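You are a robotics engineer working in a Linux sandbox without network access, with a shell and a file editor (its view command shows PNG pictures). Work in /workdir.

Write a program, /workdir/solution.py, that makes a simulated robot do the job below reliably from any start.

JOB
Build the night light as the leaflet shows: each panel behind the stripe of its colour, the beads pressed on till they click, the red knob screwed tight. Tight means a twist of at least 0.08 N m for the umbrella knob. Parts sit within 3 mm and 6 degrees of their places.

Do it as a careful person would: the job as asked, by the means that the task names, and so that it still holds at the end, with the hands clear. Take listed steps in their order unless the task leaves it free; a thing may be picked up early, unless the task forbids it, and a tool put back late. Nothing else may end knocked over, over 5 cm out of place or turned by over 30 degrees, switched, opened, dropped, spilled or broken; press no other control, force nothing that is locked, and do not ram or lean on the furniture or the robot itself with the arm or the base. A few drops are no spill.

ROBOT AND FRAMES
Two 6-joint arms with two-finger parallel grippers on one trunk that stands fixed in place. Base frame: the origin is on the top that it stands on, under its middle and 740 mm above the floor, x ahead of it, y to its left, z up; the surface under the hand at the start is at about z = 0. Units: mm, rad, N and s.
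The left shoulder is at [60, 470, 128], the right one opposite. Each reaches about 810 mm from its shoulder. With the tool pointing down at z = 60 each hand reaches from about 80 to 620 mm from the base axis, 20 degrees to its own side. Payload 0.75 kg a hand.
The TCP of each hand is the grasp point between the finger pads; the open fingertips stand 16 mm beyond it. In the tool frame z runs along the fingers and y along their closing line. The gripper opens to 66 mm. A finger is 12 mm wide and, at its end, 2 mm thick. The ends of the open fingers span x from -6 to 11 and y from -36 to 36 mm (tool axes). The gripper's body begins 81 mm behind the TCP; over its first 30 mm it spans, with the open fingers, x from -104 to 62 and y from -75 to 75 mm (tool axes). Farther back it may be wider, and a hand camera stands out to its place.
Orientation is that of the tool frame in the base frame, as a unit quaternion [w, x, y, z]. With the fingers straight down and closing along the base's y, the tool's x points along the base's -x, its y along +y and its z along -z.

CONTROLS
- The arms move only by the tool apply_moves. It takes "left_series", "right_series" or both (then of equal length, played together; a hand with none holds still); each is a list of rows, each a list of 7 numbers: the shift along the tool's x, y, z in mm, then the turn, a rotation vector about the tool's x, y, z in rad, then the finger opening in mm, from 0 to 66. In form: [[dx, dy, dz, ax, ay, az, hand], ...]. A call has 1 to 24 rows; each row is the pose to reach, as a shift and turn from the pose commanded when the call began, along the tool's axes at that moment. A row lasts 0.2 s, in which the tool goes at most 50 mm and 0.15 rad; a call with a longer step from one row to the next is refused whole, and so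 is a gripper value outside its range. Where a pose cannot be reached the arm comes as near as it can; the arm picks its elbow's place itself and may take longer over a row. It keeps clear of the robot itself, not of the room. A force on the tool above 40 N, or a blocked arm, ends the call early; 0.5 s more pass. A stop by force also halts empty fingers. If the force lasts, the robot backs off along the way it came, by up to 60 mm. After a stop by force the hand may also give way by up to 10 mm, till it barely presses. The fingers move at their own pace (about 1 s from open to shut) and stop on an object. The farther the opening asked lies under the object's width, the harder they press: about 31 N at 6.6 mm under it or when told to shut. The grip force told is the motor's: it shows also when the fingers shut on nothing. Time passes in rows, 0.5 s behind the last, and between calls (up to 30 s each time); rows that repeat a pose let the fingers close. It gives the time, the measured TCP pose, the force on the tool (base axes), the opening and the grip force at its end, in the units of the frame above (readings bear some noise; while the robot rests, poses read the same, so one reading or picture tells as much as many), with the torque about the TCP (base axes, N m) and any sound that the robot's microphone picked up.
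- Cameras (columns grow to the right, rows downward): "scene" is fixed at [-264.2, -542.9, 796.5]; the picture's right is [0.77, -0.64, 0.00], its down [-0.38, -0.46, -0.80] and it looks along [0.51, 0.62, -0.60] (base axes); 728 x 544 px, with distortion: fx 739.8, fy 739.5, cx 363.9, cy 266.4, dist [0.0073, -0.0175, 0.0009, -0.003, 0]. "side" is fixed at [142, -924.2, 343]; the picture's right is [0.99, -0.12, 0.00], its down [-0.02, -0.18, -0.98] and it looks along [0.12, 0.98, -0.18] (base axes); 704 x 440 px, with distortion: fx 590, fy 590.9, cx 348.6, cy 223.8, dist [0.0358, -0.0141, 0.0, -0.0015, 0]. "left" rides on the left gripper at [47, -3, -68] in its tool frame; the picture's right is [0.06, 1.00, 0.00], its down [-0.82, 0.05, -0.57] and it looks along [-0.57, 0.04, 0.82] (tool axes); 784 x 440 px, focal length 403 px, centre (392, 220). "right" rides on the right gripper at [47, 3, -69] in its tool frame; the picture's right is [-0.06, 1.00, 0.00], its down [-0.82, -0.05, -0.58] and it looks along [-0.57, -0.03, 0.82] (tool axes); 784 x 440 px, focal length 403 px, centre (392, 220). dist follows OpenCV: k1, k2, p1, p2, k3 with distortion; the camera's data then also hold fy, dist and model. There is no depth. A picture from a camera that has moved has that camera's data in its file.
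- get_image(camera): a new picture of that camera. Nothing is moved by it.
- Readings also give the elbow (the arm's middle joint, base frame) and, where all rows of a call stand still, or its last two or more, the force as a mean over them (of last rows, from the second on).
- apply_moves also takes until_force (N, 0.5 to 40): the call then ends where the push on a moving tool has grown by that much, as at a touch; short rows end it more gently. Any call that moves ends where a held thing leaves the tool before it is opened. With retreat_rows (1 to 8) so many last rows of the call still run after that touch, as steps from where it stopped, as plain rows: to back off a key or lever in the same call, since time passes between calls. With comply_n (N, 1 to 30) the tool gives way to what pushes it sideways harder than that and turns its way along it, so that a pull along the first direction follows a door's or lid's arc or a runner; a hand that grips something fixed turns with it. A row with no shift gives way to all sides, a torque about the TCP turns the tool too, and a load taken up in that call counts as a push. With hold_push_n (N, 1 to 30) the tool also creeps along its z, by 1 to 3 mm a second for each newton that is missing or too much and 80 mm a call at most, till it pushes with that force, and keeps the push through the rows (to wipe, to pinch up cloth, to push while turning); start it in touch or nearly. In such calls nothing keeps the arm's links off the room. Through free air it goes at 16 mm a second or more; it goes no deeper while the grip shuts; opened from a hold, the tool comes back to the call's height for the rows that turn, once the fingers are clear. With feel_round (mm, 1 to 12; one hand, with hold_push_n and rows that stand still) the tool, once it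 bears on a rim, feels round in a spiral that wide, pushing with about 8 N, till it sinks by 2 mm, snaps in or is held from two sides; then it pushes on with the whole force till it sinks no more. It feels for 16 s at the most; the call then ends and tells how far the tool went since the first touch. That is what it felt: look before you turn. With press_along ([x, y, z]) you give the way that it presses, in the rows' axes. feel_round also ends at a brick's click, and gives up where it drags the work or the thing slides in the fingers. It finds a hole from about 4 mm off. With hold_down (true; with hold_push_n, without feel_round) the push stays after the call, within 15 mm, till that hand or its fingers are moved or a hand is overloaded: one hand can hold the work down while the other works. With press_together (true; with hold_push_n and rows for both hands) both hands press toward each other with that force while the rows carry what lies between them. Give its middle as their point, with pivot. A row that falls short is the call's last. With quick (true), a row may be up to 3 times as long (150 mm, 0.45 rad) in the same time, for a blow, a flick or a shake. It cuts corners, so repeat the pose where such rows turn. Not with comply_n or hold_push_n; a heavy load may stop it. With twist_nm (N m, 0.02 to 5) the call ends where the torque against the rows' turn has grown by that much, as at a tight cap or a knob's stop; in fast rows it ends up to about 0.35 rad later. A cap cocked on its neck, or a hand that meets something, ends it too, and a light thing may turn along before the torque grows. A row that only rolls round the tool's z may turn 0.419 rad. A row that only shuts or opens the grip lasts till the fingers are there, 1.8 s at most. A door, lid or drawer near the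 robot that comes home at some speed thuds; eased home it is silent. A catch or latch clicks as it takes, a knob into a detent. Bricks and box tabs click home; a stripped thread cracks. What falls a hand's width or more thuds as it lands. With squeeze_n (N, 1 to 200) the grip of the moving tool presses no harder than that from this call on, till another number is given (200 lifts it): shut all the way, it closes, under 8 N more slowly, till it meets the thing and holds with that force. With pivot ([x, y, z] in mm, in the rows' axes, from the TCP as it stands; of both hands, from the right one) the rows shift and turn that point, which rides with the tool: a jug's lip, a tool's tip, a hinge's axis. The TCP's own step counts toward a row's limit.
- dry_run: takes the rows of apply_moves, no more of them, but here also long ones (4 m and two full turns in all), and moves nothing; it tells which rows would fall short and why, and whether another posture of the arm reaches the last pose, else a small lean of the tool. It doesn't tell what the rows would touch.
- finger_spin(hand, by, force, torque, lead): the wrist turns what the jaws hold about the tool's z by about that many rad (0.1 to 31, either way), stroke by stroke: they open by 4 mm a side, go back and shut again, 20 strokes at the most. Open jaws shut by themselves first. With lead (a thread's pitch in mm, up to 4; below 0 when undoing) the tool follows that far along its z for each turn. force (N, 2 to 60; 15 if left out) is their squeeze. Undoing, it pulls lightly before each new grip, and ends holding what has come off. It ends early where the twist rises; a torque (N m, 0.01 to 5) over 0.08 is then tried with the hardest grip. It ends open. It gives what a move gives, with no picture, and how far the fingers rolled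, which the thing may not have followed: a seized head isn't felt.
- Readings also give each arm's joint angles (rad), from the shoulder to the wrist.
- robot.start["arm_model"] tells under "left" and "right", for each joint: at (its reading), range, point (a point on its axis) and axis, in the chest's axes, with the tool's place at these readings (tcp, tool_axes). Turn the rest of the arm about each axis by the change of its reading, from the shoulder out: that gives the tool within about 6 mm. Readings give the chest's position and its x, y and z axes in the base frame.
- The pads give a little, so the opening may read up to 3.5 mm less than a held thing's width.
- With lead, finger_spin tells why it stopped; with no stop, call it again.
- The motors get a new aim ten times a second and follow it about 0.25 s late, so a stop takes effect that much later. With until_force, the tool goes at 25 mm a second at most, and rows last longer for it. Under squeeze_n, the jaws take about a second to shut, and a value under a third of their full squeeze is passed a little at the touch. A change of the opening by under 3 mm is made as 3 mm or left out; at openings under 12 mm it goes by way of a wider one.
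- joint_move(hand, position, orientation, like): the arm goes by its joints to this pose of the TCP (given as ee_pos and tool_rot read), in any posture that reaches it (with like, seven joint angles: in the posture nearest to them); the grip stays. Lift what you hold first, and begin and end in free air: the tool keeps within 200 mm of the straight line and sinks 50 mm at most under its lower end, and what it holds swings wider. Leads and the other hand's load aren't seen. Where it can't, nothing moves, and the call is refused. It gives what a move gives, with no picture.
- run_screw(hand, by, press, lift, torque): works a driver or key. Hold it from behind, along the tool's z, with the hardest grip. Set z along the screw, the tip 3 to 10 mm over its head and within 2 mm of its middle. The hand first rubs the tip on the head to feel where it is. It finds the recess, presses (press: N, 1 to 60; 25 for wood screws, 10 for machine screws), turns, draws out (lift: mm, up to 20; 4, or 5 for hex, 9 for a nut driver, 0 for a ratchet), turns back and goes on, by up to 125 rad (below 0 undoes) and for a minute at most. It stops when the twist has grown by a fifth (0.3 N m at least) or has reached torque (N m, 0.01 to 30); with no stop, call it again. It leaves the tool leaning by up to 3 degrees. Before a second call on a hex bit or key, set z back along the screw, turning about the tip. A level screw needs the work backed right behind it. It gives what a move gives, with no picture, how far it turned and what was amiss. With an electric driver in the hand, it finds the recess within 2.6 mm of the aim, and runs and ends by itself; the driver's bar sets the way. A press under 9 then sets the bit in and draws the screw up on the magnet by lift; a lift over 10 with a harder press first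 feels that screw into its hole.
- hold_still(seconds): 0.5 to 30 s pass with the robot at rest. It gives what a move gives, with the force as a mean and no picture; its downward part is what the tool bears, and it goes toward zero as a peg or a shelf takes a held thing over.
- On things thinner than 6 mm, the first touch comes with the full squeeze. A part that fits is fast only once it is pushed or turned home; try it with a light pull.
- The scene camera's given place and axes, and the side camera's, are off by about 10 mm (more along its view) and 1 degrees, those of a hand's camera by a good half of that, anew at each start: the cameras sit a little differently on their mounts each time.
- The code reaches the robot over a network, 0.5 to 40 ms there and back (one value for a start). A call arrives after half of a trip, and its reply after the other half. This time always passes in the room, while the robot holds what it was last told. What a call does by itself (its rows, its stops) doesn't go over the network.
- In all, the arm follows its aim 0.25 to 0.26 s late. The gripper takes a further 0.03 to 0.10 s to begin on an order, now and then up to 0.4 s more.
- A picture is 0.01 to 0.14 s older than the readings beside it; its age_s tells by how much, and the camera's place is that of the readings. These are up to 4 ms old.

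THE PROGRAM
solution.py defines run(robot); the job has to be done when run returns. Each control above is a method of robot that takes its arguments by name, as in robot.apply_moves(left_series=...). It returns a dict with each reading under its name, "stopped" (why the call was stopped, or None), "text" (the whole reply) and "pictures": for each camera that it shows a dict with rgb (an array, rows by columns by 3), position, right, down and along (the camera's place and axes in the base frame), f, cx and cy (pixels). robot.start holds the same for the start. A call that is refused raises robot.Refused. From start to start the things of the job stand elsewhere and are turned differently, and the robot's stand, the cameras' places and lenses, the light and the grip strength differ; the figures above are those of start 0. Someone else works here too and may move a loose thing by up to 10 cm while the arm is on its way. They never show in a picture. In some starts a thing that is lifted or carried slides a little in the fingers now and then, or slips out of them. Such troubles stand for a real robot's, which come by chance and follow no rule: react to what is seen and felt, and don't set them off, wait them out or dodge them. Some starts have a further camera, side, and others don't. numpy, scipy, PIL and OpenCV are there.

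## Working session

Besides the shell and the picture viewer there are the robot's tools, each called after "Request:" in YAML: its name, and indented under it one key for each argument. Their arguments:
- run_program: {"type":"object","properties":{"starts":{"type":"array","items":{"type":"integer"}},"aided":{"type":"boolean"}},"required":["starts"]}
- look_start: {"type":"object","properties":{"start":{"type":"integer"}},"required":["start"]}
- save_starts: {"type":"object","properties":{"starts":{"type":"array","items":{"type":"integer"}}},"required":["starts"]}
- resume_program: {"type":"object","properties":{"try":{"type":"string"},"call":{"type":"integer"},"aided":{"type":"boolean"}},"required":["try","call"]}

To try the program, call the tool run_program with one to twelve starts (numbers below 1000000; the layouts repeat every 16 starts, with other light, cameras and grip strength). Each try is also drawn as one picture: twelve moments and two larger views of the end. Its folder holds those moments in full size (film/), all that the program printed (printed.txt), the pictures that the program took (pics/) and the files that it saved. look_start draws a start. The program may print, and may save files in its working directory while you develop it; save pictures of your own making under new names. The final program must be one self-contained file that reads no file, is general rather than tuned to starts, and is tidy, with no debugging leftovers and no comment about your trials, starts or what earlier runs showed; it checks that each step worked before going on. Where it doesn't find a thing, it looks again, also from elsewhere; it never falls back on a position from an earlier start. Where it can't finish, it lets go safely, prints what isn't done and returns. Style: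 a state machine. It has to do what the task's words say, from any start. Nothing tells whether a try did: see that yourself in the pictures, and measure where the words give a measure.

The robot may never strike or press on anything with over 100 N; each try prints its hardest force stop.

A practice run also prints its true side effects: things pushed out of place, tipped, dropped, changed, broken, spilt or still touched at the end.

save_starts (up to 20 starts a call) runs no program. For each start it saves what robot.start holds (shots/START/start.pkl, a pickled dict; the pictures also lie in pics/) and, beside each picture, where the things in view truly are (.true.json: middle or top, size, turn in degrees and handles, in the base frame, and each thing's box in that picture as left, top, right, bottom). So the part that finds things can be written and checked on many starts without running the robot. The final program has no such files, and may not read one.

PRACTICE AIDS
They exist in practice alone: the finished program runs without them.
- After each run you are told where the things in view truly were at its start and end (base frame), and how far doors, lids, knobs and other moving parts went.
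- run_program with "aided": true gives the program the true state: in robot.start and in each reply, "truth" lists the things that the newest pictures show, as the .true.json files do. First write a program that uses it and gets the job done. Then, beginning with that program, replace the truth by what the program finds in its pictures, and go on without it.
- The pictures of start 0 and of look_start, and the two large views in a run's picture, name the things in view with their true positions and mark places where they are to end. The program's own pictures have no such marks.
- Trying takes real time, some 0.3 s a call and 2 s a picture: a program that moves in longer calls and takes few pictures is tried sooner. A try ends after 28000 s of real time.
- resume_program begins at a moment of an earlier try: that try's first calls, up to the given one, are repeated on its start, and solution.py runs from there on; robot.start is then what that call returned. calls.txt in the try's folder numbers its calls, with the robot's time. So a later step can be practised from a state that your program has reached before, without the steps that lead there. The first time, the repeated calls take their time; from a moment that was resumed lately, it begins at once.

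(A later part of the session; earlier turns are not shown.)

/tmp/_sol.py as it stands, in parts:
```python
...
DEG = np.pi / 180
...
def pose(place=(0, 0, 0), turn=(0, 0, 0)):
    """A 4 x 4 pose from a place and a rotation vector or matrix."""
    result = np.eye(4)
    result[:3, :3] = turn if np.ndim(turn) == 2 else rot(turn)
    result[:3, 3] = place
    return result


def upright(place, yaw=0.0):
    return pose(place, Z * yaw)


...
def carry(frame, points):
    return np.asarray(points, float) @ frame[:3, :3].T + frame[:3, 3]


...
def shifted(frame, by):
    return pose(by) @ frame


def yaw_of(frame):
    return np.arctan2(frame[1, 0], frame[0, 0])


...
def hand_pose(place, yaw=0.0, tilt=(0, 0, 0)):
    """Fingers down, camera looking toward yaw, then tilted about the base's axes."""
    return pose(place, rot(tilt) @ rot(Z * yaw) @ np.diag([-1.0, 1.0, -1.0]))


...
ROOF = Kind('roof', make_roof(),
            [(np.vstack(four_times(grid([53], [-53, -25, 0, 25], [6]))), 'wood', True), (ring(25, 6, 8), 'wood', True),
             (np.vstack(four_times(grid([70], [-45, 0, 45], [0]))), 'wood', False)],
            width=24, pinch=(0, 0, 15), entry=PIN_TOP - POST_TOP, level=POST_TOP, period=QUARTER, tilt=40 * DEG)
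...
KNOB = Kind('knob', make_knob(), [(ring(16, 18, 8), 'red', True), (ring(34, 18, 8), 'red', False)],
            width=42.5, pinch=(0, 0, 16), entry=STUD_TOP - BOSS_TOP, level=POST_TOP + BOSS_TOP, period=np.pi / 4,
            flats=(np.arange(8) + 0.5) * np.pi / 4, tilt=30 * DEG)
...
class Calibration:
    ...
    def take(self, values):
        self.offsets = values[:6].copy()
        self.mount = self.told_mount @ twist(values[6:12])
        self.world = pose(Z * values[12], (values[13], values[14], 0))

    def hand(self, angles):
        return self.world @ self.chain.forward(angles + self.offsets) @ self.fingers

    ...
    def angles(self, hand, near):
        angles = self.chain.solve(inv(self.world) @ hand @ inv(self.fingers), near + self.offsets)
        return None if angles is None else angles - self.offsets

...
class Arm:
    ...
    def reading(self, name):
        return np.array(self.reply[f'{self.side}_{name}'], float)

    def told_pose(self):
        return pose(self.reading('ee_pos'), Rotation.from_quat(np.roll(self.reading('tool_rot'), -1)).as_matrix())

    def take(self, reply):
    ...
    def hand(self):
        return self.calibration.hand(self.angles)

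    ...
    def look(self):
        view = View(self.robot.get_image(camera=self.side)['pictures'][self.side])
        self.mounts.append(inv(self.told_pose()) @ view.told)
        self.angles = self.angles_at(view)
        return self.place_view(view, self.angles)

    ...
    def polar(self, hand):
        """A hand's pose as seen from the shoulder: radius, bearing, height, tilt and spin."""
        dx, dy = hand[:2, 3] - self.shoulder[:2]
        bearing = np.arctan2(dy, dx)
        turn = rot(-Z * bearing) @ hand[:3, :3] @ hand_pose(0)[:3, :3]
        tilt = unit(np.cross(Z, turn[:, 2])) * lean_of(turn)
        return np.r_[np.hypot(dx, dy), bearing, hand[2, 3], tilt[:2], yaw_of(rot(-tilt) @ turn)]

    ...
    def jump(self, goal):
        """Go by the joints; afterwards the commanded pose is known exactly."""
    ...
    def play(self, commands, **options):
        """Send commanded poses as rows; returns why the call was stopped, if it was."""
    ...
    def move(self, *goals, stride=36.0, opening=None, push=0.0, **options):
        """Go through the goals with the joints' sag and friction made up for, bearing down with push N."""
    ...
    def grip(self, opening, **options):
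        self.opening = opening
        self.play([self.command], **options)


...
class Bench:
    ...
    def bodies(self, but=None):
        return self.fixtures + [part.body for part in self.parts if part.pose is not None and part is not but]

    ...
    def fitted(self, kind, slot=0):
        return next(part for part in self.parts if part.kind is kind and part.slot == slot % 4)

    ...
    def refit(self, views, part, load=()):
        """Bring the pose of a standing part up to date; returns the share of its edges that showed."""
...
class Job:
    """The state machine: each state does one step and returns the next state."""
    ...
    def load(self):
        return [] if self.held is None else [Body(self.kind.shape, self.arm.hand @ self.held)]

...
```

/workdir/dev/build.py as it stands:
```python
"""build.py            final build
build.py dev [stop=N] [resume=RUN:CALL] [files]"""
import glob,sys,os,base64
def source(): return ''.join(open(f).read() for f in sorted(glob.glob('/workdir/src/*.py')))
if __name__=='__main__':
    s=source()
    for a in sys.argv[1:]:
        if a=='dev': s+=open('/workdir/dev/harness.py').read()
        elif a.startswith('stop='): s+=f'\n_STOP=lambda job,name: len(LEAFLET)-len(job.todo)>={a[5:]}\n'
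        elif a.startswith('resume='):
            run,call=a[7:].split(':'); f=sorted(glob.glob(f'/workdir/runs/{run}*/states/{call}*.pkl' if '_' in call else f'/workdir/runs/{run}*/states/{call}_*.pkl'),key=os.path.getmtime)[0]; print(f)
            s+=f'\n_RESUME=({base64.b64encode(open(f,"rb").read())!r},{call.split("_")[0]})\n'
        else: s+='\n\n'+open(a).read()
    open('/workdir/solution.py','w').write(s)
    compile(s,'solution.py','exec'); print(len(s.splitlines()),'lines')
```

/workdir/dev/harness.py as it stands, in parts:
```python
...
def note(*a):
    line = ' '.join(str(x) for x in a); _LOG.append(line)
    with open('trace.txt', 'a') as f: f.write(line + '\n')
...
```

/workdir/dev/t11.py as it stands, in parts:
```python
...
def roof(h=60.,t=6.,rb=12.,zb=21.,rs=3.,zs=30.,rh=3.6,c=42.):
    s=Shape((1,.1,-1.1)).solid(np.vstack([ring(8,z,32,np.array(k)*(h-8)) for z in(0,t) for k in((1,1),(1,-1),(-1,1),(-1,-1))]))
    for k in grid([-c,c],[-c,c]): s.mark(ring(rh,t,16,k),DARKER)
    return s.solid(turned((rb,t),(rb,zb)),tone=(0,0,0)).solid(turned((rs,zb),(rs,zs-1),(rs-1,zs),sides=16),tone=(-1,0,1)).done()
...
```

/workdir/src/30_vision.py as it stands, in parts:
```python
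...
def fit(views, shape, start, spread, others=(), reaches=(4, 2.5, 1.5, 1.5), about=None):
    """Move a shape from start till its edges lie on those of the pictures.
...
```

Request:
resume_program:
  try: "runs/016_start0"
  call: 561

```text
start 0: the program ran to its end; ended at 792 s after 23 calls; force stops 0; side effects: none; picture: runs/017_start0/film.png
truly, at the start (base frame, mm): battery light middle [147.0, 48.0, 21.0], turned -29.0 degrees; corner post middle [222.0, 315.0, 64.0], turned -90.0 degrees; corner post middle [274.0, 315.0, 64.0], turned -90.0 degrees; corner post middle [326.0, 315.0, 64.0], turned -90.0 degrees; corner post middle [378.0, 315.0, 64.0], turned -90.0 degrees; side panel middle [321.0, 410.0, 48.0], turned -90.0 degrees; side panel middle [237.0, 410.0, 48.0], turned -90.0 degrees; side panel middle [363.0, 410.0, 48.0], turned -90.0 degrees; side panel middle [279.0, 410.0, 48.0], turned -90.0 degrees; roof plate middle [434.0, -50.0, 15.0], turned 43.0 degrees; cap bead middle [99.0, 237.0, 9.0], turned -3.0 degrees; cap bead middle [157.0, 247.0, 9.0], turned -117.0 degrees; cap bead middle [152.0, 171.0, 9.0], turned -55.0 degrees; cap bead middle [269.0, 21.0, 9.0], turned -111.0 degrees; umbrella knob middle [258.0, -86.0, 18.0], turned -98.0 degrees; paint case middle [310.0, -445.0, 26.0], turned -90.0 degrees
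truly, at the end (base frame, mm): corner post middle [341.0, 143.0, 66.0], turned -90.0 degrees; corner post middle [258.0, 228.0, 66.0], turned -90.0 degrees; corner post middle [257.0, 144.0, 66.0], turned -90.0 degrees; side panel middle [299.0, 144.0, 63.0], turned -1.0 degrees; side panel middle [257.0, 186.0, 63.0], turned -91.0 degrees; roof plate middle [300.0, 186.0, 123.0], turned 89.0 degrees; cap bead middle [258.0, 228.0, 123.0], turned 26.0 degrees; cap bead middle [341.0, 143.0, 123.0], turned -22.0 degrees; cap bead middle [257.0, 144.0, 124.0], turned -35.0 degrees; cap bead middle [342.0, 227.0, 123.0], turned -79.0 degrees; umbrella knob middle [300.0, 186.0, 147.0], turned -76.0 degrees; night light base middle [299.0, 186.0, 9.0], turned -90.0 degrees; paint case middle [310.0, -445.0, 26.0], turned -90.0 degrees; leaflet middle [619.0, -465.0, 133.0], turned -90.0 degrees; short divider middle [300.0, -293.0, 14.0], turned 0.0 degrees; chunky brush middle [190.0, -445.0, 17.0], turned -90.0 degrees
left 1 calls 584 sim 792.4 real 247
```

```bash
cd /workdir; grep -v 'fit#' runs/017_start0/trace.txt | cut -c1-520
```

```text
== 561 t=583 real=0 finish knob 0
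   knob 0.9049429657794676 [307.21 183.21 134.66] yaw 59.96655875441937 lean 0.050997362545177914 hand [307.44 186.49 182.65] -0.937934548599289 [ 0.1 -0.8 -4.7] [-0.14 -0.07  0.  ]
  move#563 _finish x1 to [307.4 186.5 197.6] err [ 0.    0.36 -1.22 -0.05 -0.04 -0.03] F [ 0.2 -0.4 -4.2] gap 61.1
  move#564 _finish x1 to [307.2 183.2 197.7] err [-0.21 -0.6   0.69 -0.04  0.05 -0.21] F [-4.5  5.1 -3. ] gap 61.1
   knob 0.8798701298701299 [308.2  183.66 133.96] yaw 59.96273022526097 lean 0.11636174936832001 hand [306.54 182.85 189.28] -0.014440511758682361 [ 1.3 -1.6  3.6] [0.12 0.12 0.  ]
  move#567 _finish x1 to [308.2 183.6 164. ] err [-1.24 -0.7   1.39 -0.1  -0.05  0.15] F [ 0.4 -1.3  3.3] gap 61.1
   knob 0.8028169014084507 [308.26 183.65 134.59] yaw 59.949661018572996 lean 0.15380517250681078 hand [306.56 183.   165.24] -0.014300126774630542 [ 0.4 -1.3  3.3] [0.09 0.13 0.04]
  move#569 _finish x1 to [308.2 183.6 157.6] err [-1.1  -0.86  0.66 -0.1  -0.05  0.16] F [-0.2 -1.7  2.8] gap 61.1
   knob 0.7608695652173914 [308.31 183.74 134.99] yaw 59.84978055637072 lean 0.10399413261028691 hand [307.04 182.66 158.22] -0.014672384178880095 [-0.2 -1.7  2.8] [0.08 0.14 0.04]
  !! 571 finger_spin None fingers rolled: 6.283 | strokes: 4
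{'stopped': None, 'time_s': 624.4, 'fingers rolled': 6.283, 'strokes': 4, 'pictures': {}} 65.5
   knob 0.8168498168498168 [308.01 183.5  134.01] yaw 62.79043174206722 lean 0.11503190041574994 hand [306.97 182.86 156.61] 0.00039979437758196935 [ 3.5 -3.3  1.6] [0.09 0.01 0.01]
  !! 573 finger_spin None fingers rolled: 6.283 | strokes: 4
{'stopped': None, 'time_s': 655.0, 'fingers rolled': 6.283, 'strokes': 4, 'pictures': {}} 62.9
   knob 0.7875457875457875 [307.88 184.14 132.69] yaw 65.88876150350886 lean 0.1360475243688548 hand [308.25 183.69 156.17] 0.013987095390508561 [ 1.4 -2.1  1.1] [0.09 0.05 0.01]
  !! 575 finger_spin None fingers rolled: 6.283 | strokes: 4
{'stopped': None, 'time_s': 685.7, 'fingers rolled': 6.283, 'strokes': 4, 'pictures': {}} 64.2
   knob 0.850187265917603 [307.94 184.36 131.79] yaw 69.02160838008376 lean 0.11233472948100945 hand [308.83 183.9  157.03] 0.045663478521136266 [-1.1  1.5 -0.1] [-0.09 -0.03  0.  ]
  !! 577 finger_spin None fingers rolled: 6.283 | strokes: 4
{'stopped': None, 'time_s': 716.2, 'fingers rolled': 6.283, 'strokes': 4, 'pictures': {}} 64.2
   knob 0.8533834586466166 [308.04 183.71 130.79] yaw 72.34184172081312 lean 0.04592526910581054 hand [308.3  182.56 158.02] 0.06500037775452619 [ 0.7 -2.4  0.5] [0.1  0.   0.04]
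  !! 579 finger_spin None fingers rolled: 6.283 | strokes: 4
{'stopped': None, 'time_s': 747.1, 'fingers rolled': 6.283, 'strokes': 4, 'pictures': {}} 65.0
   knob 0.8646616541353384 [308.12 183.93 129.68] yaw 72.84608082242082 lean 0.05573067161227525 hand [309.6  183.12 158.04] 0.08603307890669 [ 1.3 -0.6  0.2] [-0.05  0.01  0.03]
  !! 581 finger_spin None fingers rolled: 6.283 | strokes: 4
{'stopped': None, 'time_s': 778.8, 'fingers rolled': 6.283, 'strokes': 4, 'pictures': {}} 64.0
   knob 0.8865248226950354 [308.01 184.08 128.66] yaw 72.48212930663698 lean 0.0639776929117598 hand [308.81 182.87 158.61] 0.10347748090792937 [-0.2  0.3 -0.7] [ 0.04 -0.03 -0.02]
  !! 583 finger_spin the twist at the wrist rose to the torque asked for fingers rolled: 0.14 | strokes: 2 | stopped: the twist at the wrist rose to the torque asked for
{'stopped': 'the twist at the wrist rose to the torque asked for', 'time_s': 792.4, 'fingers rolled': 0.14, 'strokes': 2, 'pictures': {}} 62.9
   knob 0.8485915492957746 [307.96 184.46 128.48] yaw 59.25988189975474 lean 0.04663768716322193 hand [309.19 183.24 158.76] -0.08907194551191526 [-0.7  1.  -0.5] [-0.06  0.05  0.01]
```

```bash
cd /workdir/dev; ls ../runs/017_start0; cat > exp5.py <<'E'
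def _finish(self):
    arm=self.arm; part=self.part; arm.command=None
    part.pose=upright((307.96,184.46,128.48),59.26*DEG); arm.take(self.robot.hold_still(seconds=0.5)); arm.command=arm.told_pose(); arm.opening=63
    def see():
        v=arm.look(); roof=self.bench.fitted(ROOF)
        f=max([fit([v],KNOB.shape,part.pose@pose(turn=Z*a*DEG),[1.5,1.5,1.5,.02,.02,.15],self.bench.bodies(part),(8,4,2.5,1.5)) for a in (0,-15,15)],key=lambda f:f.share)
        part.pose=f.pose; s=self.bench.refit([v],roof); note('   knob',round(f.share,2),part.pose[:3,3],'yaw',round(yaw_of(part.pose)/DEG%45,2),'roof',round(s,2),round(yaw_of(roof.pose)/DEG,2),'hand',arm.hand[:3,3],arm.angles[5],arm.force,arm.reading('moment'))
    def goal():
        opts=[hand_pose(carry(part.pose,Z*23),yaw_of(part.pose)+f) for f in KNOB.flats]
        return min(opts,key=lambda h:abs(arm.polar(h)[5]))
    def centre():
        arm.jump(shifted(goal(),Z*8)); see(); arm.move(goal(),stride=4); see()
    centre()
    arm.grip(0); c=arm.command
    for a in (0,.02,.04,.06,.08,.1,.12,.14):
        arm.play([c@pose(turn=Z*a)]*3); note('   twist',a,round(arm.angles[5],4),arm.reading('moment'),arm.gap)
        if abs(arm.reading('moment')[2])>.1: break
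    arm.play([c]); arm.grip(63); see()
    for tq in (0.12,0.16,0.2,0.3,0.45,0.7):
        centre()
        arm.take(self.robot.finger_spin(hand='left',by=1.5,force=15,torque=tq,lead=1.0)); note(tq); see()
        if arm.sounds[-1:]==['crack']: break
    return None
Job.finish=_finish; _finish.__name__='finish'
E
cd ..; python3 dev/build.py dev resume=016:561_finish dev/exp5.py
```

```text
calls.txt
film
film.png
fits.pkl
pics
printed.txt
rec.pkl
solution.py
states
trace.txt
/workdir/runs/016_start0/states/561_finish.pkl
1592 lines
```

Request:
resume_program:
  try: "runs/017_start0"
  call: 584

```text
start 0: the program ran to its end; ended at 899 s after 47 calls; force stops 0; side effects: none; picture: runs/018_start0/film.png
truly, at the start (base frame, mm): battery light middle [147.0, 48.0, 21.0], turned -29.0 degrees; corner post middle [222.0, 315.0, 64.0], turned -90.0 degrees; corner post middle [274.0, 315.0, 64.0], turned -90.0 degrees; corner post middle [326.0, 315.0, 64.0], turned -90.0 degrees; corner post middle [378.0, 315.0, 64.0], turned -90.0 degrees; side panel middle [321.0, 410.0, 48.0], turned -90.0 degrees; side panel middle [237.0, 410.0, 48.0], turned -90.0 degrees; side panel middle [363.0, 410.0, 48.0], turned -90.0 degrees; side panel middle [279.0, 410.0, 48.0], turned -90.0 degrees; roof plate middle [434.0, -50.0, 15.0], turned 43.0 degrees; cap bead middle [99.0, 237.0, 9.0], turned -3.0 degrees; cap bead middle [157.0, 247.0, 9.0], turned -117.0 degrees; cap bead middle [152.0, 171.0, 9.0], turned -55.0 degrees; cap bead middle [269.0, 21.0, 9.0], turned -111.0 degrees; umbrella knob middle [258.0, -86.0, 18.0], turned -98.0 degrees; paint case middle [310.0, -445.0, 26.0], turned -90.0 degrees
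truly, at the end (base frame, mm): corner post middle [342.0, 142.0, 66.0], turned -91.0 degrees; corner post middle [259.0, 227.0, 66.0], turned -91.0 degrees; corner post middle [257.0, 143.0, 66.0], turned -91.0 degrees; side panel middle [300.0, 143.0, 63.0], turned -1.0 degrees; side panel middle [258.0, 185.0, 63.0], turned -91.0 degrees; roof plate middle [300.0, 184.0, 123.0], turned 90.0 degrees; cap bead middle [259.0, 227.0, 123.0], turned 25.0 degrees; cap bead middle [342.0, 142.0, 123.0], turned -22.0 degrees; cap bead middle [257.0, 143.0, 124.0], turned -33.0 degrees; cap bead middle [343.0, 226.0, 123.0], turned -79.0 degrees; umbrella knob middle [300.0, 184.0, 147.0], turned -75.0 degrees; night light base middle [300.0, 185.0, 9.0], turned -91.0 degrees; paint case middle [310.0, -445.0, 26.0], turned -90.0 degrees; leaflet middle [619.0, -465.0, 133.0], turned -90.0 degrees; short divider middle [300.0, -293.0, 14.0], turned 0.0 degrees; chunky brush middle [190.0, -445.0, 17.0], turned -90.0 degrees
left 1 calls 608 sim 898.7 real 160
```

```bash
cd /workdir; grep -v 'fit#' runs/018_start0/trace.txt | cut -c1-300
```

```text
== 561 t=583 real=0 finish knob 0
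  !! 562 hold_still None 
   knob 0.78 [308.1  184.45 128.6 ] yaw 14.31 roof 1.0 89.29 hand [307.27 183.99 159.59] -0.036802254146525326 [ 5.5 -5.5  0.6] [0.06 0.13 0.  ]
  move#565 centre x1 to [308.1 184.4 151.6] err [-0.08 -0.29  0.94 -0.03 -0.22  0.08] F [ 1.2 -1.   3.1] gap 62.9
   knob 0.79 [308.11 184.55 128.98] yaw 14.31 roof 1.0 89.24 hand [307.66 183.91 152.69] -0.02942224164843435 [ 1.2 -1.   3.1] [0.12 0.11 0.02]
   twist 0 -0.0312 [0.1  0.19 0.04] 41.1
   twist 0.02 -0.0382 [0.13 0.22 0.11] 41.1
   knob 0.82 [307.54 184.04 129.02] yaw 14.32 roof 1.0 89.26 hand [307.67 183.89 151.55] -0.029399935381388367 [ 0.8 -0.4  2. ] [0.04 0.11 0.05]
   knob 0.84 [307.74 184.07 128.65] yaw 14.32 roof 1.0 89.28 hand [307.18 184.3  159.33] -0.03394034705887791 [ 0.1 -0.6 -3.4] [-0.09 -0.14  0.03]
  move#575 centre x1 to [307.7 184.1 151.7] err [ 0.07 -1.01  2.19 -0.09 -0.07 -0.08] F [ 0.7 -0.3  2.1] gap 62.9
   knob 0.83 [307.63 184.15 128.89] yaw 14.31 roof 1.0 89.28 hand [307.38 183.02 153.76] -0.030200049754512993 [ 0.7 -0.3  2.1] [0.13 0.1  0.01]
  !! 577 finger_spin the twist at the wrist rose to the torque asked for fingers rolled: 0.0 | strokes: 2 | stopped: the twist at the wrist rose to the torque asked for
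0.12
   knob 0.82 [308.45 183.61 128.76] yaw 13.25 roof 0.98 88.25 hand [308.71 184.14 151.87] -0.10519522874916512 [-0.8  0.9 -0.3] [-0.11 -0.02 -0.02]
   knob 0.82 [308.41 183.76 128.82] yaw 13.29 roof 0.95 88.23 hand [308.17 184.34 158.73] -0.053982397591524456 [ 1.3 -0.7 -4.2] [-0.09 -0.15 -0.01]
  move#581 centre x1 to [308.4 183.7 151.8] err [ 0.91 -1.08 -0.67 -0.23 -0.14 -0.08] F [-1.5 -0.1  0.6] gap 62.7
   knob 0.79 [308.76 183.86 128.63] yaw 13.32 roof 0.99 88.27 hand [309.11 182.62 150.89] -0.04970439754783938 [-1.5 -0.1  0.6] [-0.05 -0.02  0.03]
  !! 583 finger_spin the twist at the wrist rose to the torque asked for fingers rolled: 0.0 | strokes: 2 | stopped: the twist at the wrist rose to the torque asked for
0.16
   knob 0.82 [308.84 183.5  128.87] yaw 14.18 roof 0.97 89.16 hand [309.27 183.47 150.78] -0.1343453818435612 [-0.4  1.5 -1. ] [-0.12 -0.01  0.01]
   knob 0.83 [309.24 183.4  128.53] yaw 14.2 roof 0.95 89.16 hand [308.2  183.54 159.43] -0.04082398187424316 [ 0.  -0.1 -4.7] [-0.04 -0.15 -0.05]
  move#587 centre x1 to [309.2 183.4 151.5] err [-0.73  0.16  2.01 -0.13 -0.17  0.04] F [ 1.  -1.1  3.1] gap 63.2
   knob 0.84 [309.2  183.57 128.66] yaw 14.23 roof 0.96 89.16 hand [308.27 183.38 153.41] -0.03207493425482261 [ 1.  -1.1  3.1] [0.12 0.14 0.02]
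  !! 589 finger_spin the twist at the wrist rose to the torque asked for fingers rolled: 0.017 | strokes: 2 | stopped: the twist at the wrist rose to the torque asked for
0.2
   knob 0.82 [309.14 183.46 128.71] yaw 13.57 roof 0.93 88.56 hand [309.73 183.91 152.52] -0.14219100831418985 [-0.6  1.4 -0.9] [-0.08  0.02 -0.02]
   knob 0.83 [308.83 183.7  128.53] yaw 13.64 roof 0.94 88.63 hand [308.51 183.36 159.05] -0.05124173577998865 [ 0.2 -0.3 -3.9] [-0.11 -0.15 -0.04]
  move#593 centre x1 to [308.8 183.7 151.5] err [ 0.01  0.1   1.51 -0.17 -0.04 -0.27] F [ 1.1 -0.4  3.6] gap 63.2
   knob 0.79 [308.89 183.97 128.79] yaw 13.59 roof 0.99 88.57 hand [308.5  183.51 152.94] -0.04907796793393018 [ 1.1 -0.4  3.6] [0.13 0.13 0.01]
  !! 595 finger_spin the twist at the wrist rose to the torque asked for fingers rolled: 0.07 | strokes: 2 | stopped: the twist at the wrist rose to the torque asked for
0.3
   knob 0.79 [308.89 183.69 128.72] yaw 13.75 roof 0.96 88.73 hand [308.96 184.74 151.66] -0.16140308677777765 [-0.5  0.2 -0.8] [-0.08  0.01  0.03]
   knob 0.82 [309.13 183.82 128.81] yaw 13.75 roof 0.96 88.72 hand [308.87 183.77 159.3 ] -0.04465437063881827 [ 0.3  0.5 -4.4] [-0.05 -0.18  0.  ]
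  move#599 centre x1 to [309.1 183.8 151.8] err [ 0.21 -0.13  0.52 -0.13  0.07 -0.03] F [ 1.3 -1.2  3. ] gap 63.4
   knob 0.84 [308.82 183.91 129.12] yaw 13.72 roof 0.94 88.75 hand [308.93 183.68 152.5 ] -0.042956270981762336 [ 1.3 -1.2  3. ] [0.14 0.09 0.  ]
  !! 601 finger_spin the twist at the wrist rose to the torque asked for fingers rolled: 0.157 | strokes: 2 | stopped: the twist at the wrist rose to the torque asked for
0.45
   knob 0.82 [309.06 183.25 128.92] yaw 14.3 roof 0.97 89.27 hand [309.22 184.45 151.15] -0.22514580291551567 [-0.9  1.  -1.1] [-0.08 -0.01  0.02]
   knob 0.83 [309.22 183.45 128.8 ] yaw 14.39 roof 0.95 89.34 hand [308.57 183.55 159.36] -0.04063008082735971 [-1.   0.  -3.8] [-0.13 -0.1   0.02]
  move#605 centre x1 to [309.2 183.5 151.8] err [-1.1   1.1  -0.08 -0.08 -0.07 -0.  ] F [ 1.6 -0.6  3.9] gap 63.2
   knob 0.77 [309.16 183.52 128.8 ] yaw 14.34 roof 0.97 89.31 hand [307.8  184.48 151.71] -0.029848992479416293 [ 1.6 -0.6  3.9] [0.1  0.15 0.  ]
  !! 607 finger_spin it turns too hard, or the strokes slip, at about 0.62 N m fingers rolled: 1.047 | strokes: 3 | stopped: it turns too hard, or the strokes slip, at about 0.62 N m
0.7
   knob 0.73 [307.17 183.65 128.88] yaw 14.71 roof 0.99 89.54 hand [321.26 187.26 152.88] -1.6293467392166747 [-1.6  0.9  0.2] [-0.04  0.05  0.04]
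```

```bash
cd /workdir; python3 -c "
import json,glob
f=glob.glob('shots/0/pics/*scene*.true.json')[0]; d=json.load(open(f)); print(d.keys()); [print(t) for t in d['things'] if 'bead' in t['name'] or 'knob' in t['name'] or 'panel' in t['name']]; print({k:v for k,v in d.items() if k!='things'})"; grep 'refit bead' runs/016_start0/trace.txt; ls runs/018_start0/film runs/018_start0/pics | head -30
```

```text
dict_keys(['time_s', 'things'])
{'name': 'side panel', 'centre': [321.0, 410.0, 48.0], 'size': [73.0, 4.0, 89.0], 'yaw': -90.0, 'tilt': 0, 'foot_top_z': [3.0, 92.0], 'box': [252, 210, 278, 253]}
{'name': 'side panel', 'centre': [237.0, 410.0, 48.0], 'size': [73.0, 4.0, 89.0], 'yaw': -90.0, 'tilt': 0, 'foot_top_z': [3.0, 92.0], 'box': [210, 226, 239, 280]}
{'name': 'side panel', 'centre': [363.0, 410.0, 48.0], 'size': [73.0, 4.0, 89.0], 'yaw': -90.0, 'tilt': 0, 'foot_top_z': [3.0, 92.0], 'box': [271, 202, 296, 250]}
{'name': 'side panel', 'centre': [279.0, 410.0, 48.0], 'size': [73.0, 4.0, 89.0], 'yaw': -90.0, 'tilt': 0, 'foot_top_z': [3.0, 92.0], 'box': [231, 218, 259, 271]}
{'name': 'cap bead', 'centre': [99.0, 237.0, 9.0], 'size': [16.0, 16.0, 17.0], 'yaw': -3.0, 'tilt': 0, 'foot_top_z': [0.0, 17.0], 'box': [204, 355, 216, 369]}
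{'name': 'cap bead', 'centre': [157.0, 247.0, 9.0], 'size': [16.0, 16.0, 17.0], 'yaw': -117.0, 'tilt': 0, 'foot_top_z': [0.0, 17.0], 'box': [233, 336, 244, 349]}
{'name': 'cap bead', 'centre': [152.0, 171.0, 9.0], 'size': [16.0, 16.0, 17.0], 'yaw': -55.0, 'tilt': 0, 'foot_top_z': [0.0, 17.0], 'box': [257, 363, 269, 377]}
{'name': 'cap bead', 'centre': [269.0, 21.0, 9.0], 'size': [16.0, 16.0, 17.0], 'yaw': -111.0, 'tilt': 0, 'foot_top_z': [0.0, 17.0], 'box': [380, 382, 392, 397]}
{'name': 'umbrella knob', 'centre': [258.0, -86.0, 18.0], 'size': [46.0, 46.0, 35.0], 'yaw': -98.0, 'tilt': 0, 'foot_top_z': [0.0, 35.0], 'box': [415, 418, 448, 447]}
{'time_s': 0.0}
    fit#306 refit bead v1 s0.92 n52 [0.06 0.04 0.62 0.01 0.04 0.  ]
    fit#308 refit bead v1 s0.88 n52 [ 0.05 -0.12  0.54  0.01  0.03  0.  ]
    fit#327 refit bead v1 s0.97 n38 [-1.53  0.99  0.83  0.01 -0.01  0.  ]
    fit#330 refit bead v1 s1.00 n11 [-0.04  0.02 -0.    0.   -0.   -0.  ]
    fit#332 refit bead v1 s1.00 n10 [ 0.04 -0.18  0.03  0.    0.   -0.  ]
    fit#340 refit bead v1 s1.00 n34 [ 0.02  0.55  0.63  0.01 -0.01  0.  ]
    fit#345 refit bead v1 s0.94 n52 [-0.07  0.19  0.27  0.02 -0.05 -0.  ]
    fit#347 refit bead v1 s0.87 n52 [ 0.06 -0.23  0.08  0.01  0.02  0.  ]
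    fit#366 refit bead v1 s0.94 n52 [-0.3   0.15  1.19  0.07 -0.02 -0.  ]
    fit#369 refit bead v1 s1.00 n10 [ 0.23 -0.49  0.07  0.   -0.01  0.  ]
    fit#371 refit bead v1 s1.00 n9 [-0.02 -0.15  0.02  0.   -0.    0.  ]
    fit#380 refit bead v1 s1.00 n34 [ 0.29 -0.01  0.57  0.02 -0.02 -0.  ]
    fit#385 refit bead v1 s0.77 n52 [-0.11 -0.67 -0.    0.   -0.04 -0.  ]
    fit#387 refit bead v1 s0.81 n52 [-0.04  0.21  0.43 -0.   -0.07 -0.  ]
    fit#406 refit bead v1 s0.97 n38 [-0.69 -0.5   0.81  0.01  0.01  0.  ]
    fit#409 refit bead v1 s1.00 n11 [ 0.1  -0.01 -0.   -0.   -0.    0.  ]
    fit#411 refit bead v1 s1.00 n9 [ 0.07 -0.09  0.01 -0.   -0.    0.  ]
    fit#418 refit bead v1 s0.93 n29 [ 0.53  0.02  0.06  0.    0.02 -0.  ]
    fit#423 refit bead v1 s0.81 n52 [ 0.02  0.05  0.54 -0.05 -0.03 -0.  ]
    fit#425 refit bead v1 s0.69 n52 [-0.14 -0.02  0.25  0.03 -0.04 -0.  ]
    fit#452 refit bead v1 s0.97 n37 [ 0.6   1.9   0.66  0.03 -0.01 -0.  ]
    fit#455 refit bead v1 s1.00 n11 [ 0.26 -0.08 -0.04  0.    0.    0.  ]
    fit#457 refit bead v1 s1.00 n8 [ 0.02  0.05  0.    0.   -0.   -0.  ]
    fit#465 refit bead v1 s0.97 n30 [ 0.25 -0.62  0.02  0.03  0.   -0.  ]
runs/018_start0/film:
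00_583s.png
01_624s.png
02_624s.png
03_686s.png
04_747s.png
05_747s.png
06_792s.png
07_792s.png
08_834s.png
09_879s.png
10_879s.png
11_899s.png

runs/018_start0/pics:
638_left.json
638_left.png
641_left.json
641_left.png
643_left.json
643_left.png
649_left.json
649_left.png
651_left.json
651_left.png
653_left.json
653_left.png
655_left.json
655_left.png
657_left.json
```

View /workdir/runs/018_start0/film.png

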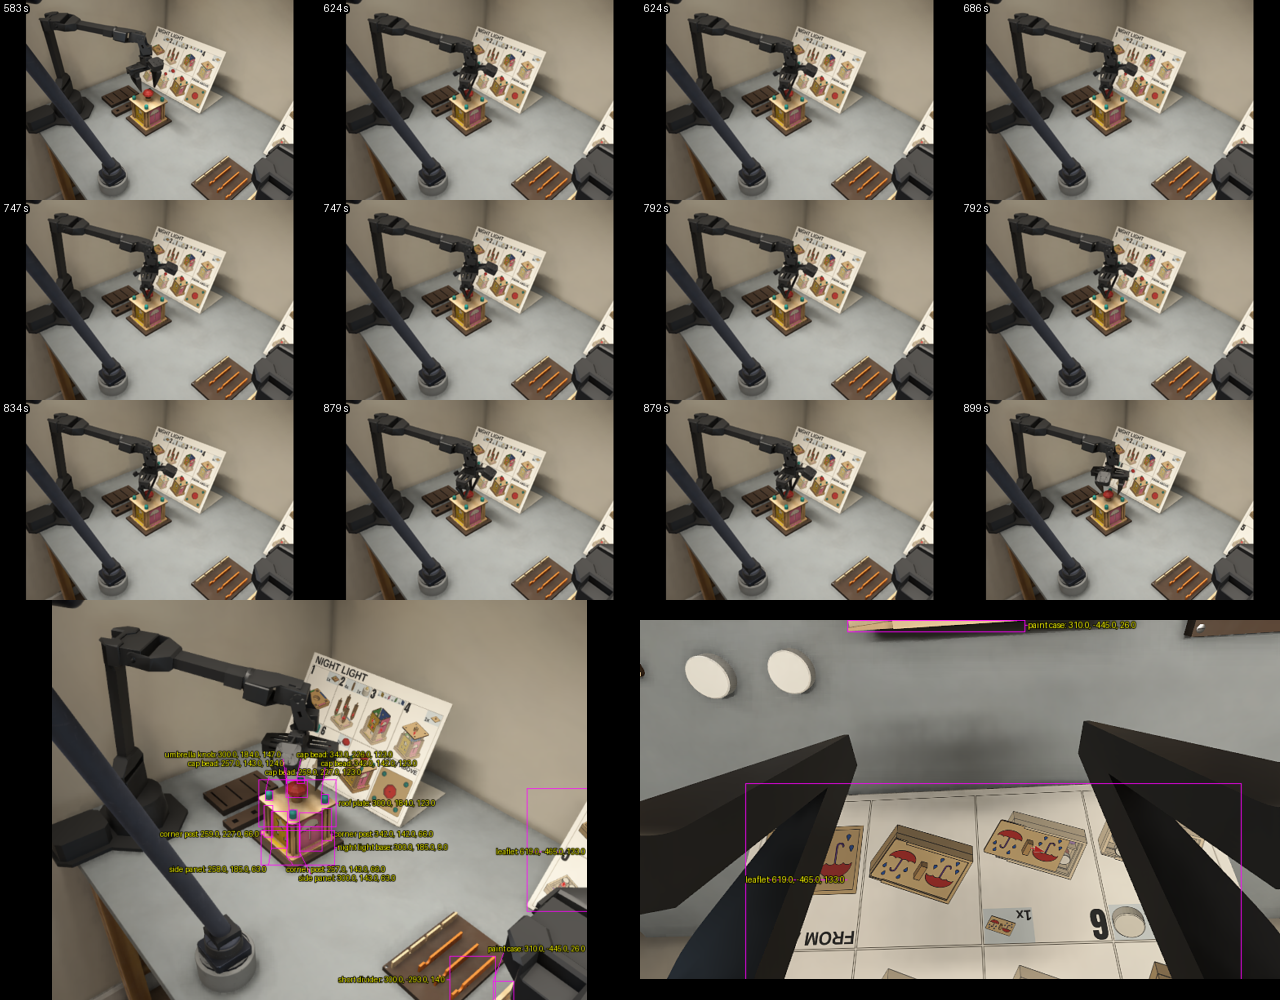

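```bash
cd /workdir/dev; cat > exp5.py <<'E'
def _finish(self):
    self.robot.hold_still(seconds=0.5)
    return None
Job.finish=_finish; _finish.__name__='finish'
E
cd ..; python3 dev/build.py dev resume=016:561_finish dev/exp5.py; tail -32 runs/017_start0/calls.txt | head -14; grep -n '^41[2-6] ' runs/016_start0/calls.txt runs/017_start0/calls.txt
```

```text
/workdir/runs/016_start0/states/561_finish.pkl
1572 lines
553 578.7 s apply_moves
554 578.7 s get_image
555 579.6 s apply_moves
556 579.6 s get_image
557 580.5 s apply_moves
558 581.8 s apply_moves
559 581.8 s get_image
560 583.0 s apply_moves
561 583.0 s get_image
562 583.0 s get_image
563 584.1 s apply_moves
564 586.2 s apply_moves
565 587.0 s joint_move
566 587.0 s get_image
runs/016_start0/calls.txt:412:412 391.8 s apply_moves
runs/016_start0/calls.txt:413:413 392.5 s apply_moves
runs/016_start0/calls.txt:414:414 393.2 s apply_moves
runs/016_start0/calls.txt:415:415 393.2 s get_image
runs/016_start0/calls.txt:416:416 394.0 s apply_moves
runs/017_start0/calls.txt:412:412 392.0 s apply_moves
runs/017_start0/calls.txt:413:413 392.7 s apply_moves
runs/017_start0/calls.txt:414:414 393.4 s apply_moves
runs/017_start0/calls.txt:415:415 393.4 s get_image
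runs/017_start0/calls.txt:416:416 394.2 s apply_moves
```

Request:
resume_program:
  try: "runs/016_start0"
  call: 561

```text
start 0: the program ran to its end; ended at 584 s after 1 calls; force stops 0; side effects: none; picture: runs/019_start0/film.png
truly, at the start (base frame, mm): battery light middle [147.0, 48.0, 21.0], turned -29.0 degrees; corner post middle [222.0, 315.0, 64.0], turned -90.0 degrees; corner post middle [274.0, 315.0, 64.0], turned -90.0 degrees; corner post middle [326.0, 315.0, 64.0], turned -90.0 degrees; corner post middle [378.0, 315.0, 64.0], turned -90.0 degrees; side panel middle [321.0, 410.0, 48.0], turned -90.0 degrees; side panel middle [237.0, 410.0, 48.0], turned -90.0 degrees; side panel middle [363.0, 410.0, 48.0], turned -90.0 degrees; side panel middle [279.0, 410.0, 48.0], turned -90.0 degrees; roof plate middle [434.0, -50.0, 15.0], turned 43.0 degrees; cap bead middle [99.0, 237.0, 9.0], turned -3.0 degrees; cap bead middle [157.0, 247.0, 9.0], turned -117.0 degrees; cap bead middle [152.0, 171.0, 9.0], turned -55.0 degrees; cap bead middle [269.0, 21.0, 9.0], turned -111.0 degrees; umbrella knob middle [258.0, -86.0, 18.0], turned -98.0 degrees; paint case middle [310.0, -445.0, 26.0], turned -90.0 degrees
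truly, at the end (base frame, mm): corner post middle [341.0, 144.0, 66.0], turned -90.0 degrees; corner post middle [257.0, 228.0, 66.0], turned -90.0 degrees; corner post middle [257.0, 144.0, 66.0], turned -90.0 degrees; side panel middle [299.0, 144.0, 63.0], turned 0.0 degrees; side panel middle [257.0, 186.0, 63.0], turned -90.0 degrees; roof plate middle [300.0, 185.0, 123.0], turned 90.0 degrees; cap bead middle [257.0, 228.0, 123.0], turned 27.0 degrees; cap bead middle [341.0, 144.0, 123.0], turned -22.0 degrees; cap bead middle [257.0, 144.0, 124.0], turned -36.0 degrees; cap bead middle [341.0, 228.0, 123.0], turned -79.0 degrees; umbrella knob middle [300.0, 185.0, 153.0], turned -75.0 degrees; night light base middle [299.0, 186.0, 9.0], turned -90.0 degrees; paint case middle [310.0, -445.0, 26.0], turned -90.0 degrees; leaflet middle [619.0, -465.0, 133.0], turned -90.0 degrees; short divider middle [300.0, -293.0, 14.0], turned 0.0 degrees; chunky brush middle [190.0, -445.0, 17.0], turned -90.0 degrees
left 1 calls 562 sim 583.4 real 0
```

```bash
cd /workdir; ls runs/011_start0/pics | grep png | head -24 | tr '\n' ' '; python3 - <<'E'
import cv2,glob,numpy as np
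F=sorted(glob.glob('/workdir/runs/011_start0/pics/*left.png'),key=lambda x:int(x.split('/')[-1].split('_')[0]))[1:17]
ims=[cv2.resize(cv2.imread(f),None,fx=.5,fy=.5,interpolation=cv2.INTER_AREA) for f in F]
for im,f in zip(ims,F): cv2.putText(im,f.split('/')[-1][:3],(4,18),0,.6,(0,255,255),2)
cv2.imwrite('/workdir/v/a.png',np.vstack([np.hstack(ims[i:i+4]) for i in range(0,16,4)]))
E
```

```text
000_left.png 000_right.png 000_scene.png 000_side.png 002_left.png 004_left.png 007_left.png 009_left.png 012_left.png 014_left.png 017_left.png 019_left.png 022_left.png 024_left.png 027_left.png 029_left.png 032_left.png 034_left.png 037_left.png 039_left.png 042_left.png 044_left.png 046_left.png 048_left.png 
```

View /workdir/v/a.png

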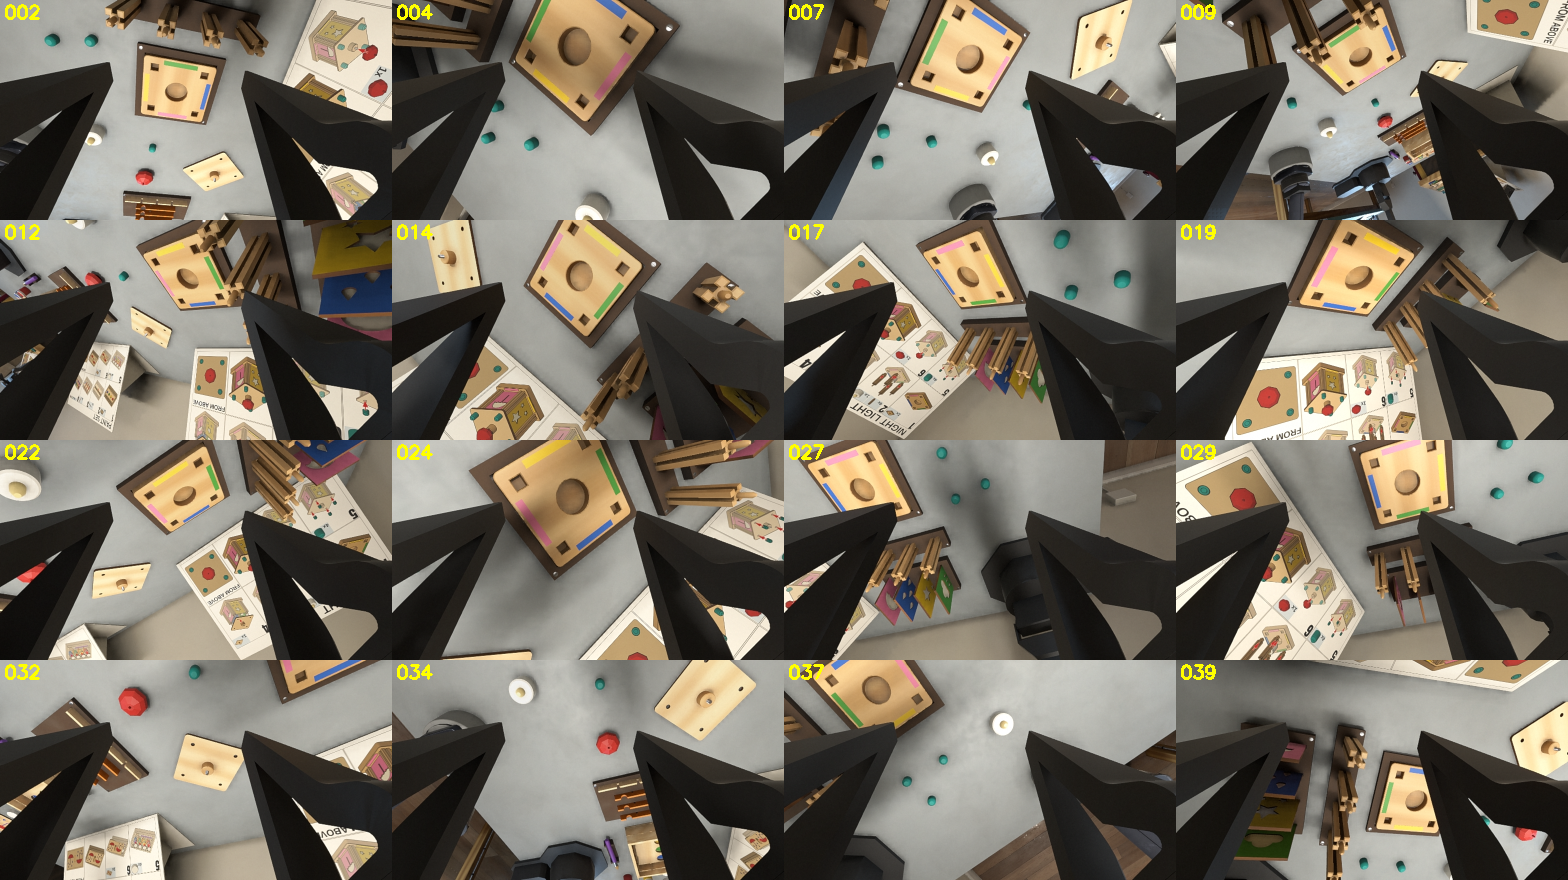

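```bash
cd /workdir; python3 - <<'E'
import cv2,glob,numpy as np
def c(f,x0,y0,x1,y1,w=520,rot=False,g=1):
    im=cv2.imread(f)[y0:y1,x0:x1]; 
    if rot: im=im[::-1,::-1]
    im=(255*(im/255.)**g).astype('u1')
    return cv2.resize(im,(w,420),interpolation=cv2.INTER_CUBIC)
d='/workdir/runs/011_start0/pics/'
a=[c(d+'019_left.png',90,260,340,440,rot=True),c(d+'014_left.png',100,280,300,440,rot=True),c('/workdir/start0/pics/000_scene.png',330,70,545,270),
c(d+'039_left.png',90,110,330,410,g=.6,rot=True),c(d+'027_left.png',140,200,330,380,rot=True,g=.7),c('/workdir/runs/018_start0/film/11_899s.png',230,200,410,360,g=.8)]
cv2.imwrite('/workdir/v/a.png',np.vstack([np.hstack(a[:3]),np.hstack(a[3:])]))
E
```

```text
(no output)
```

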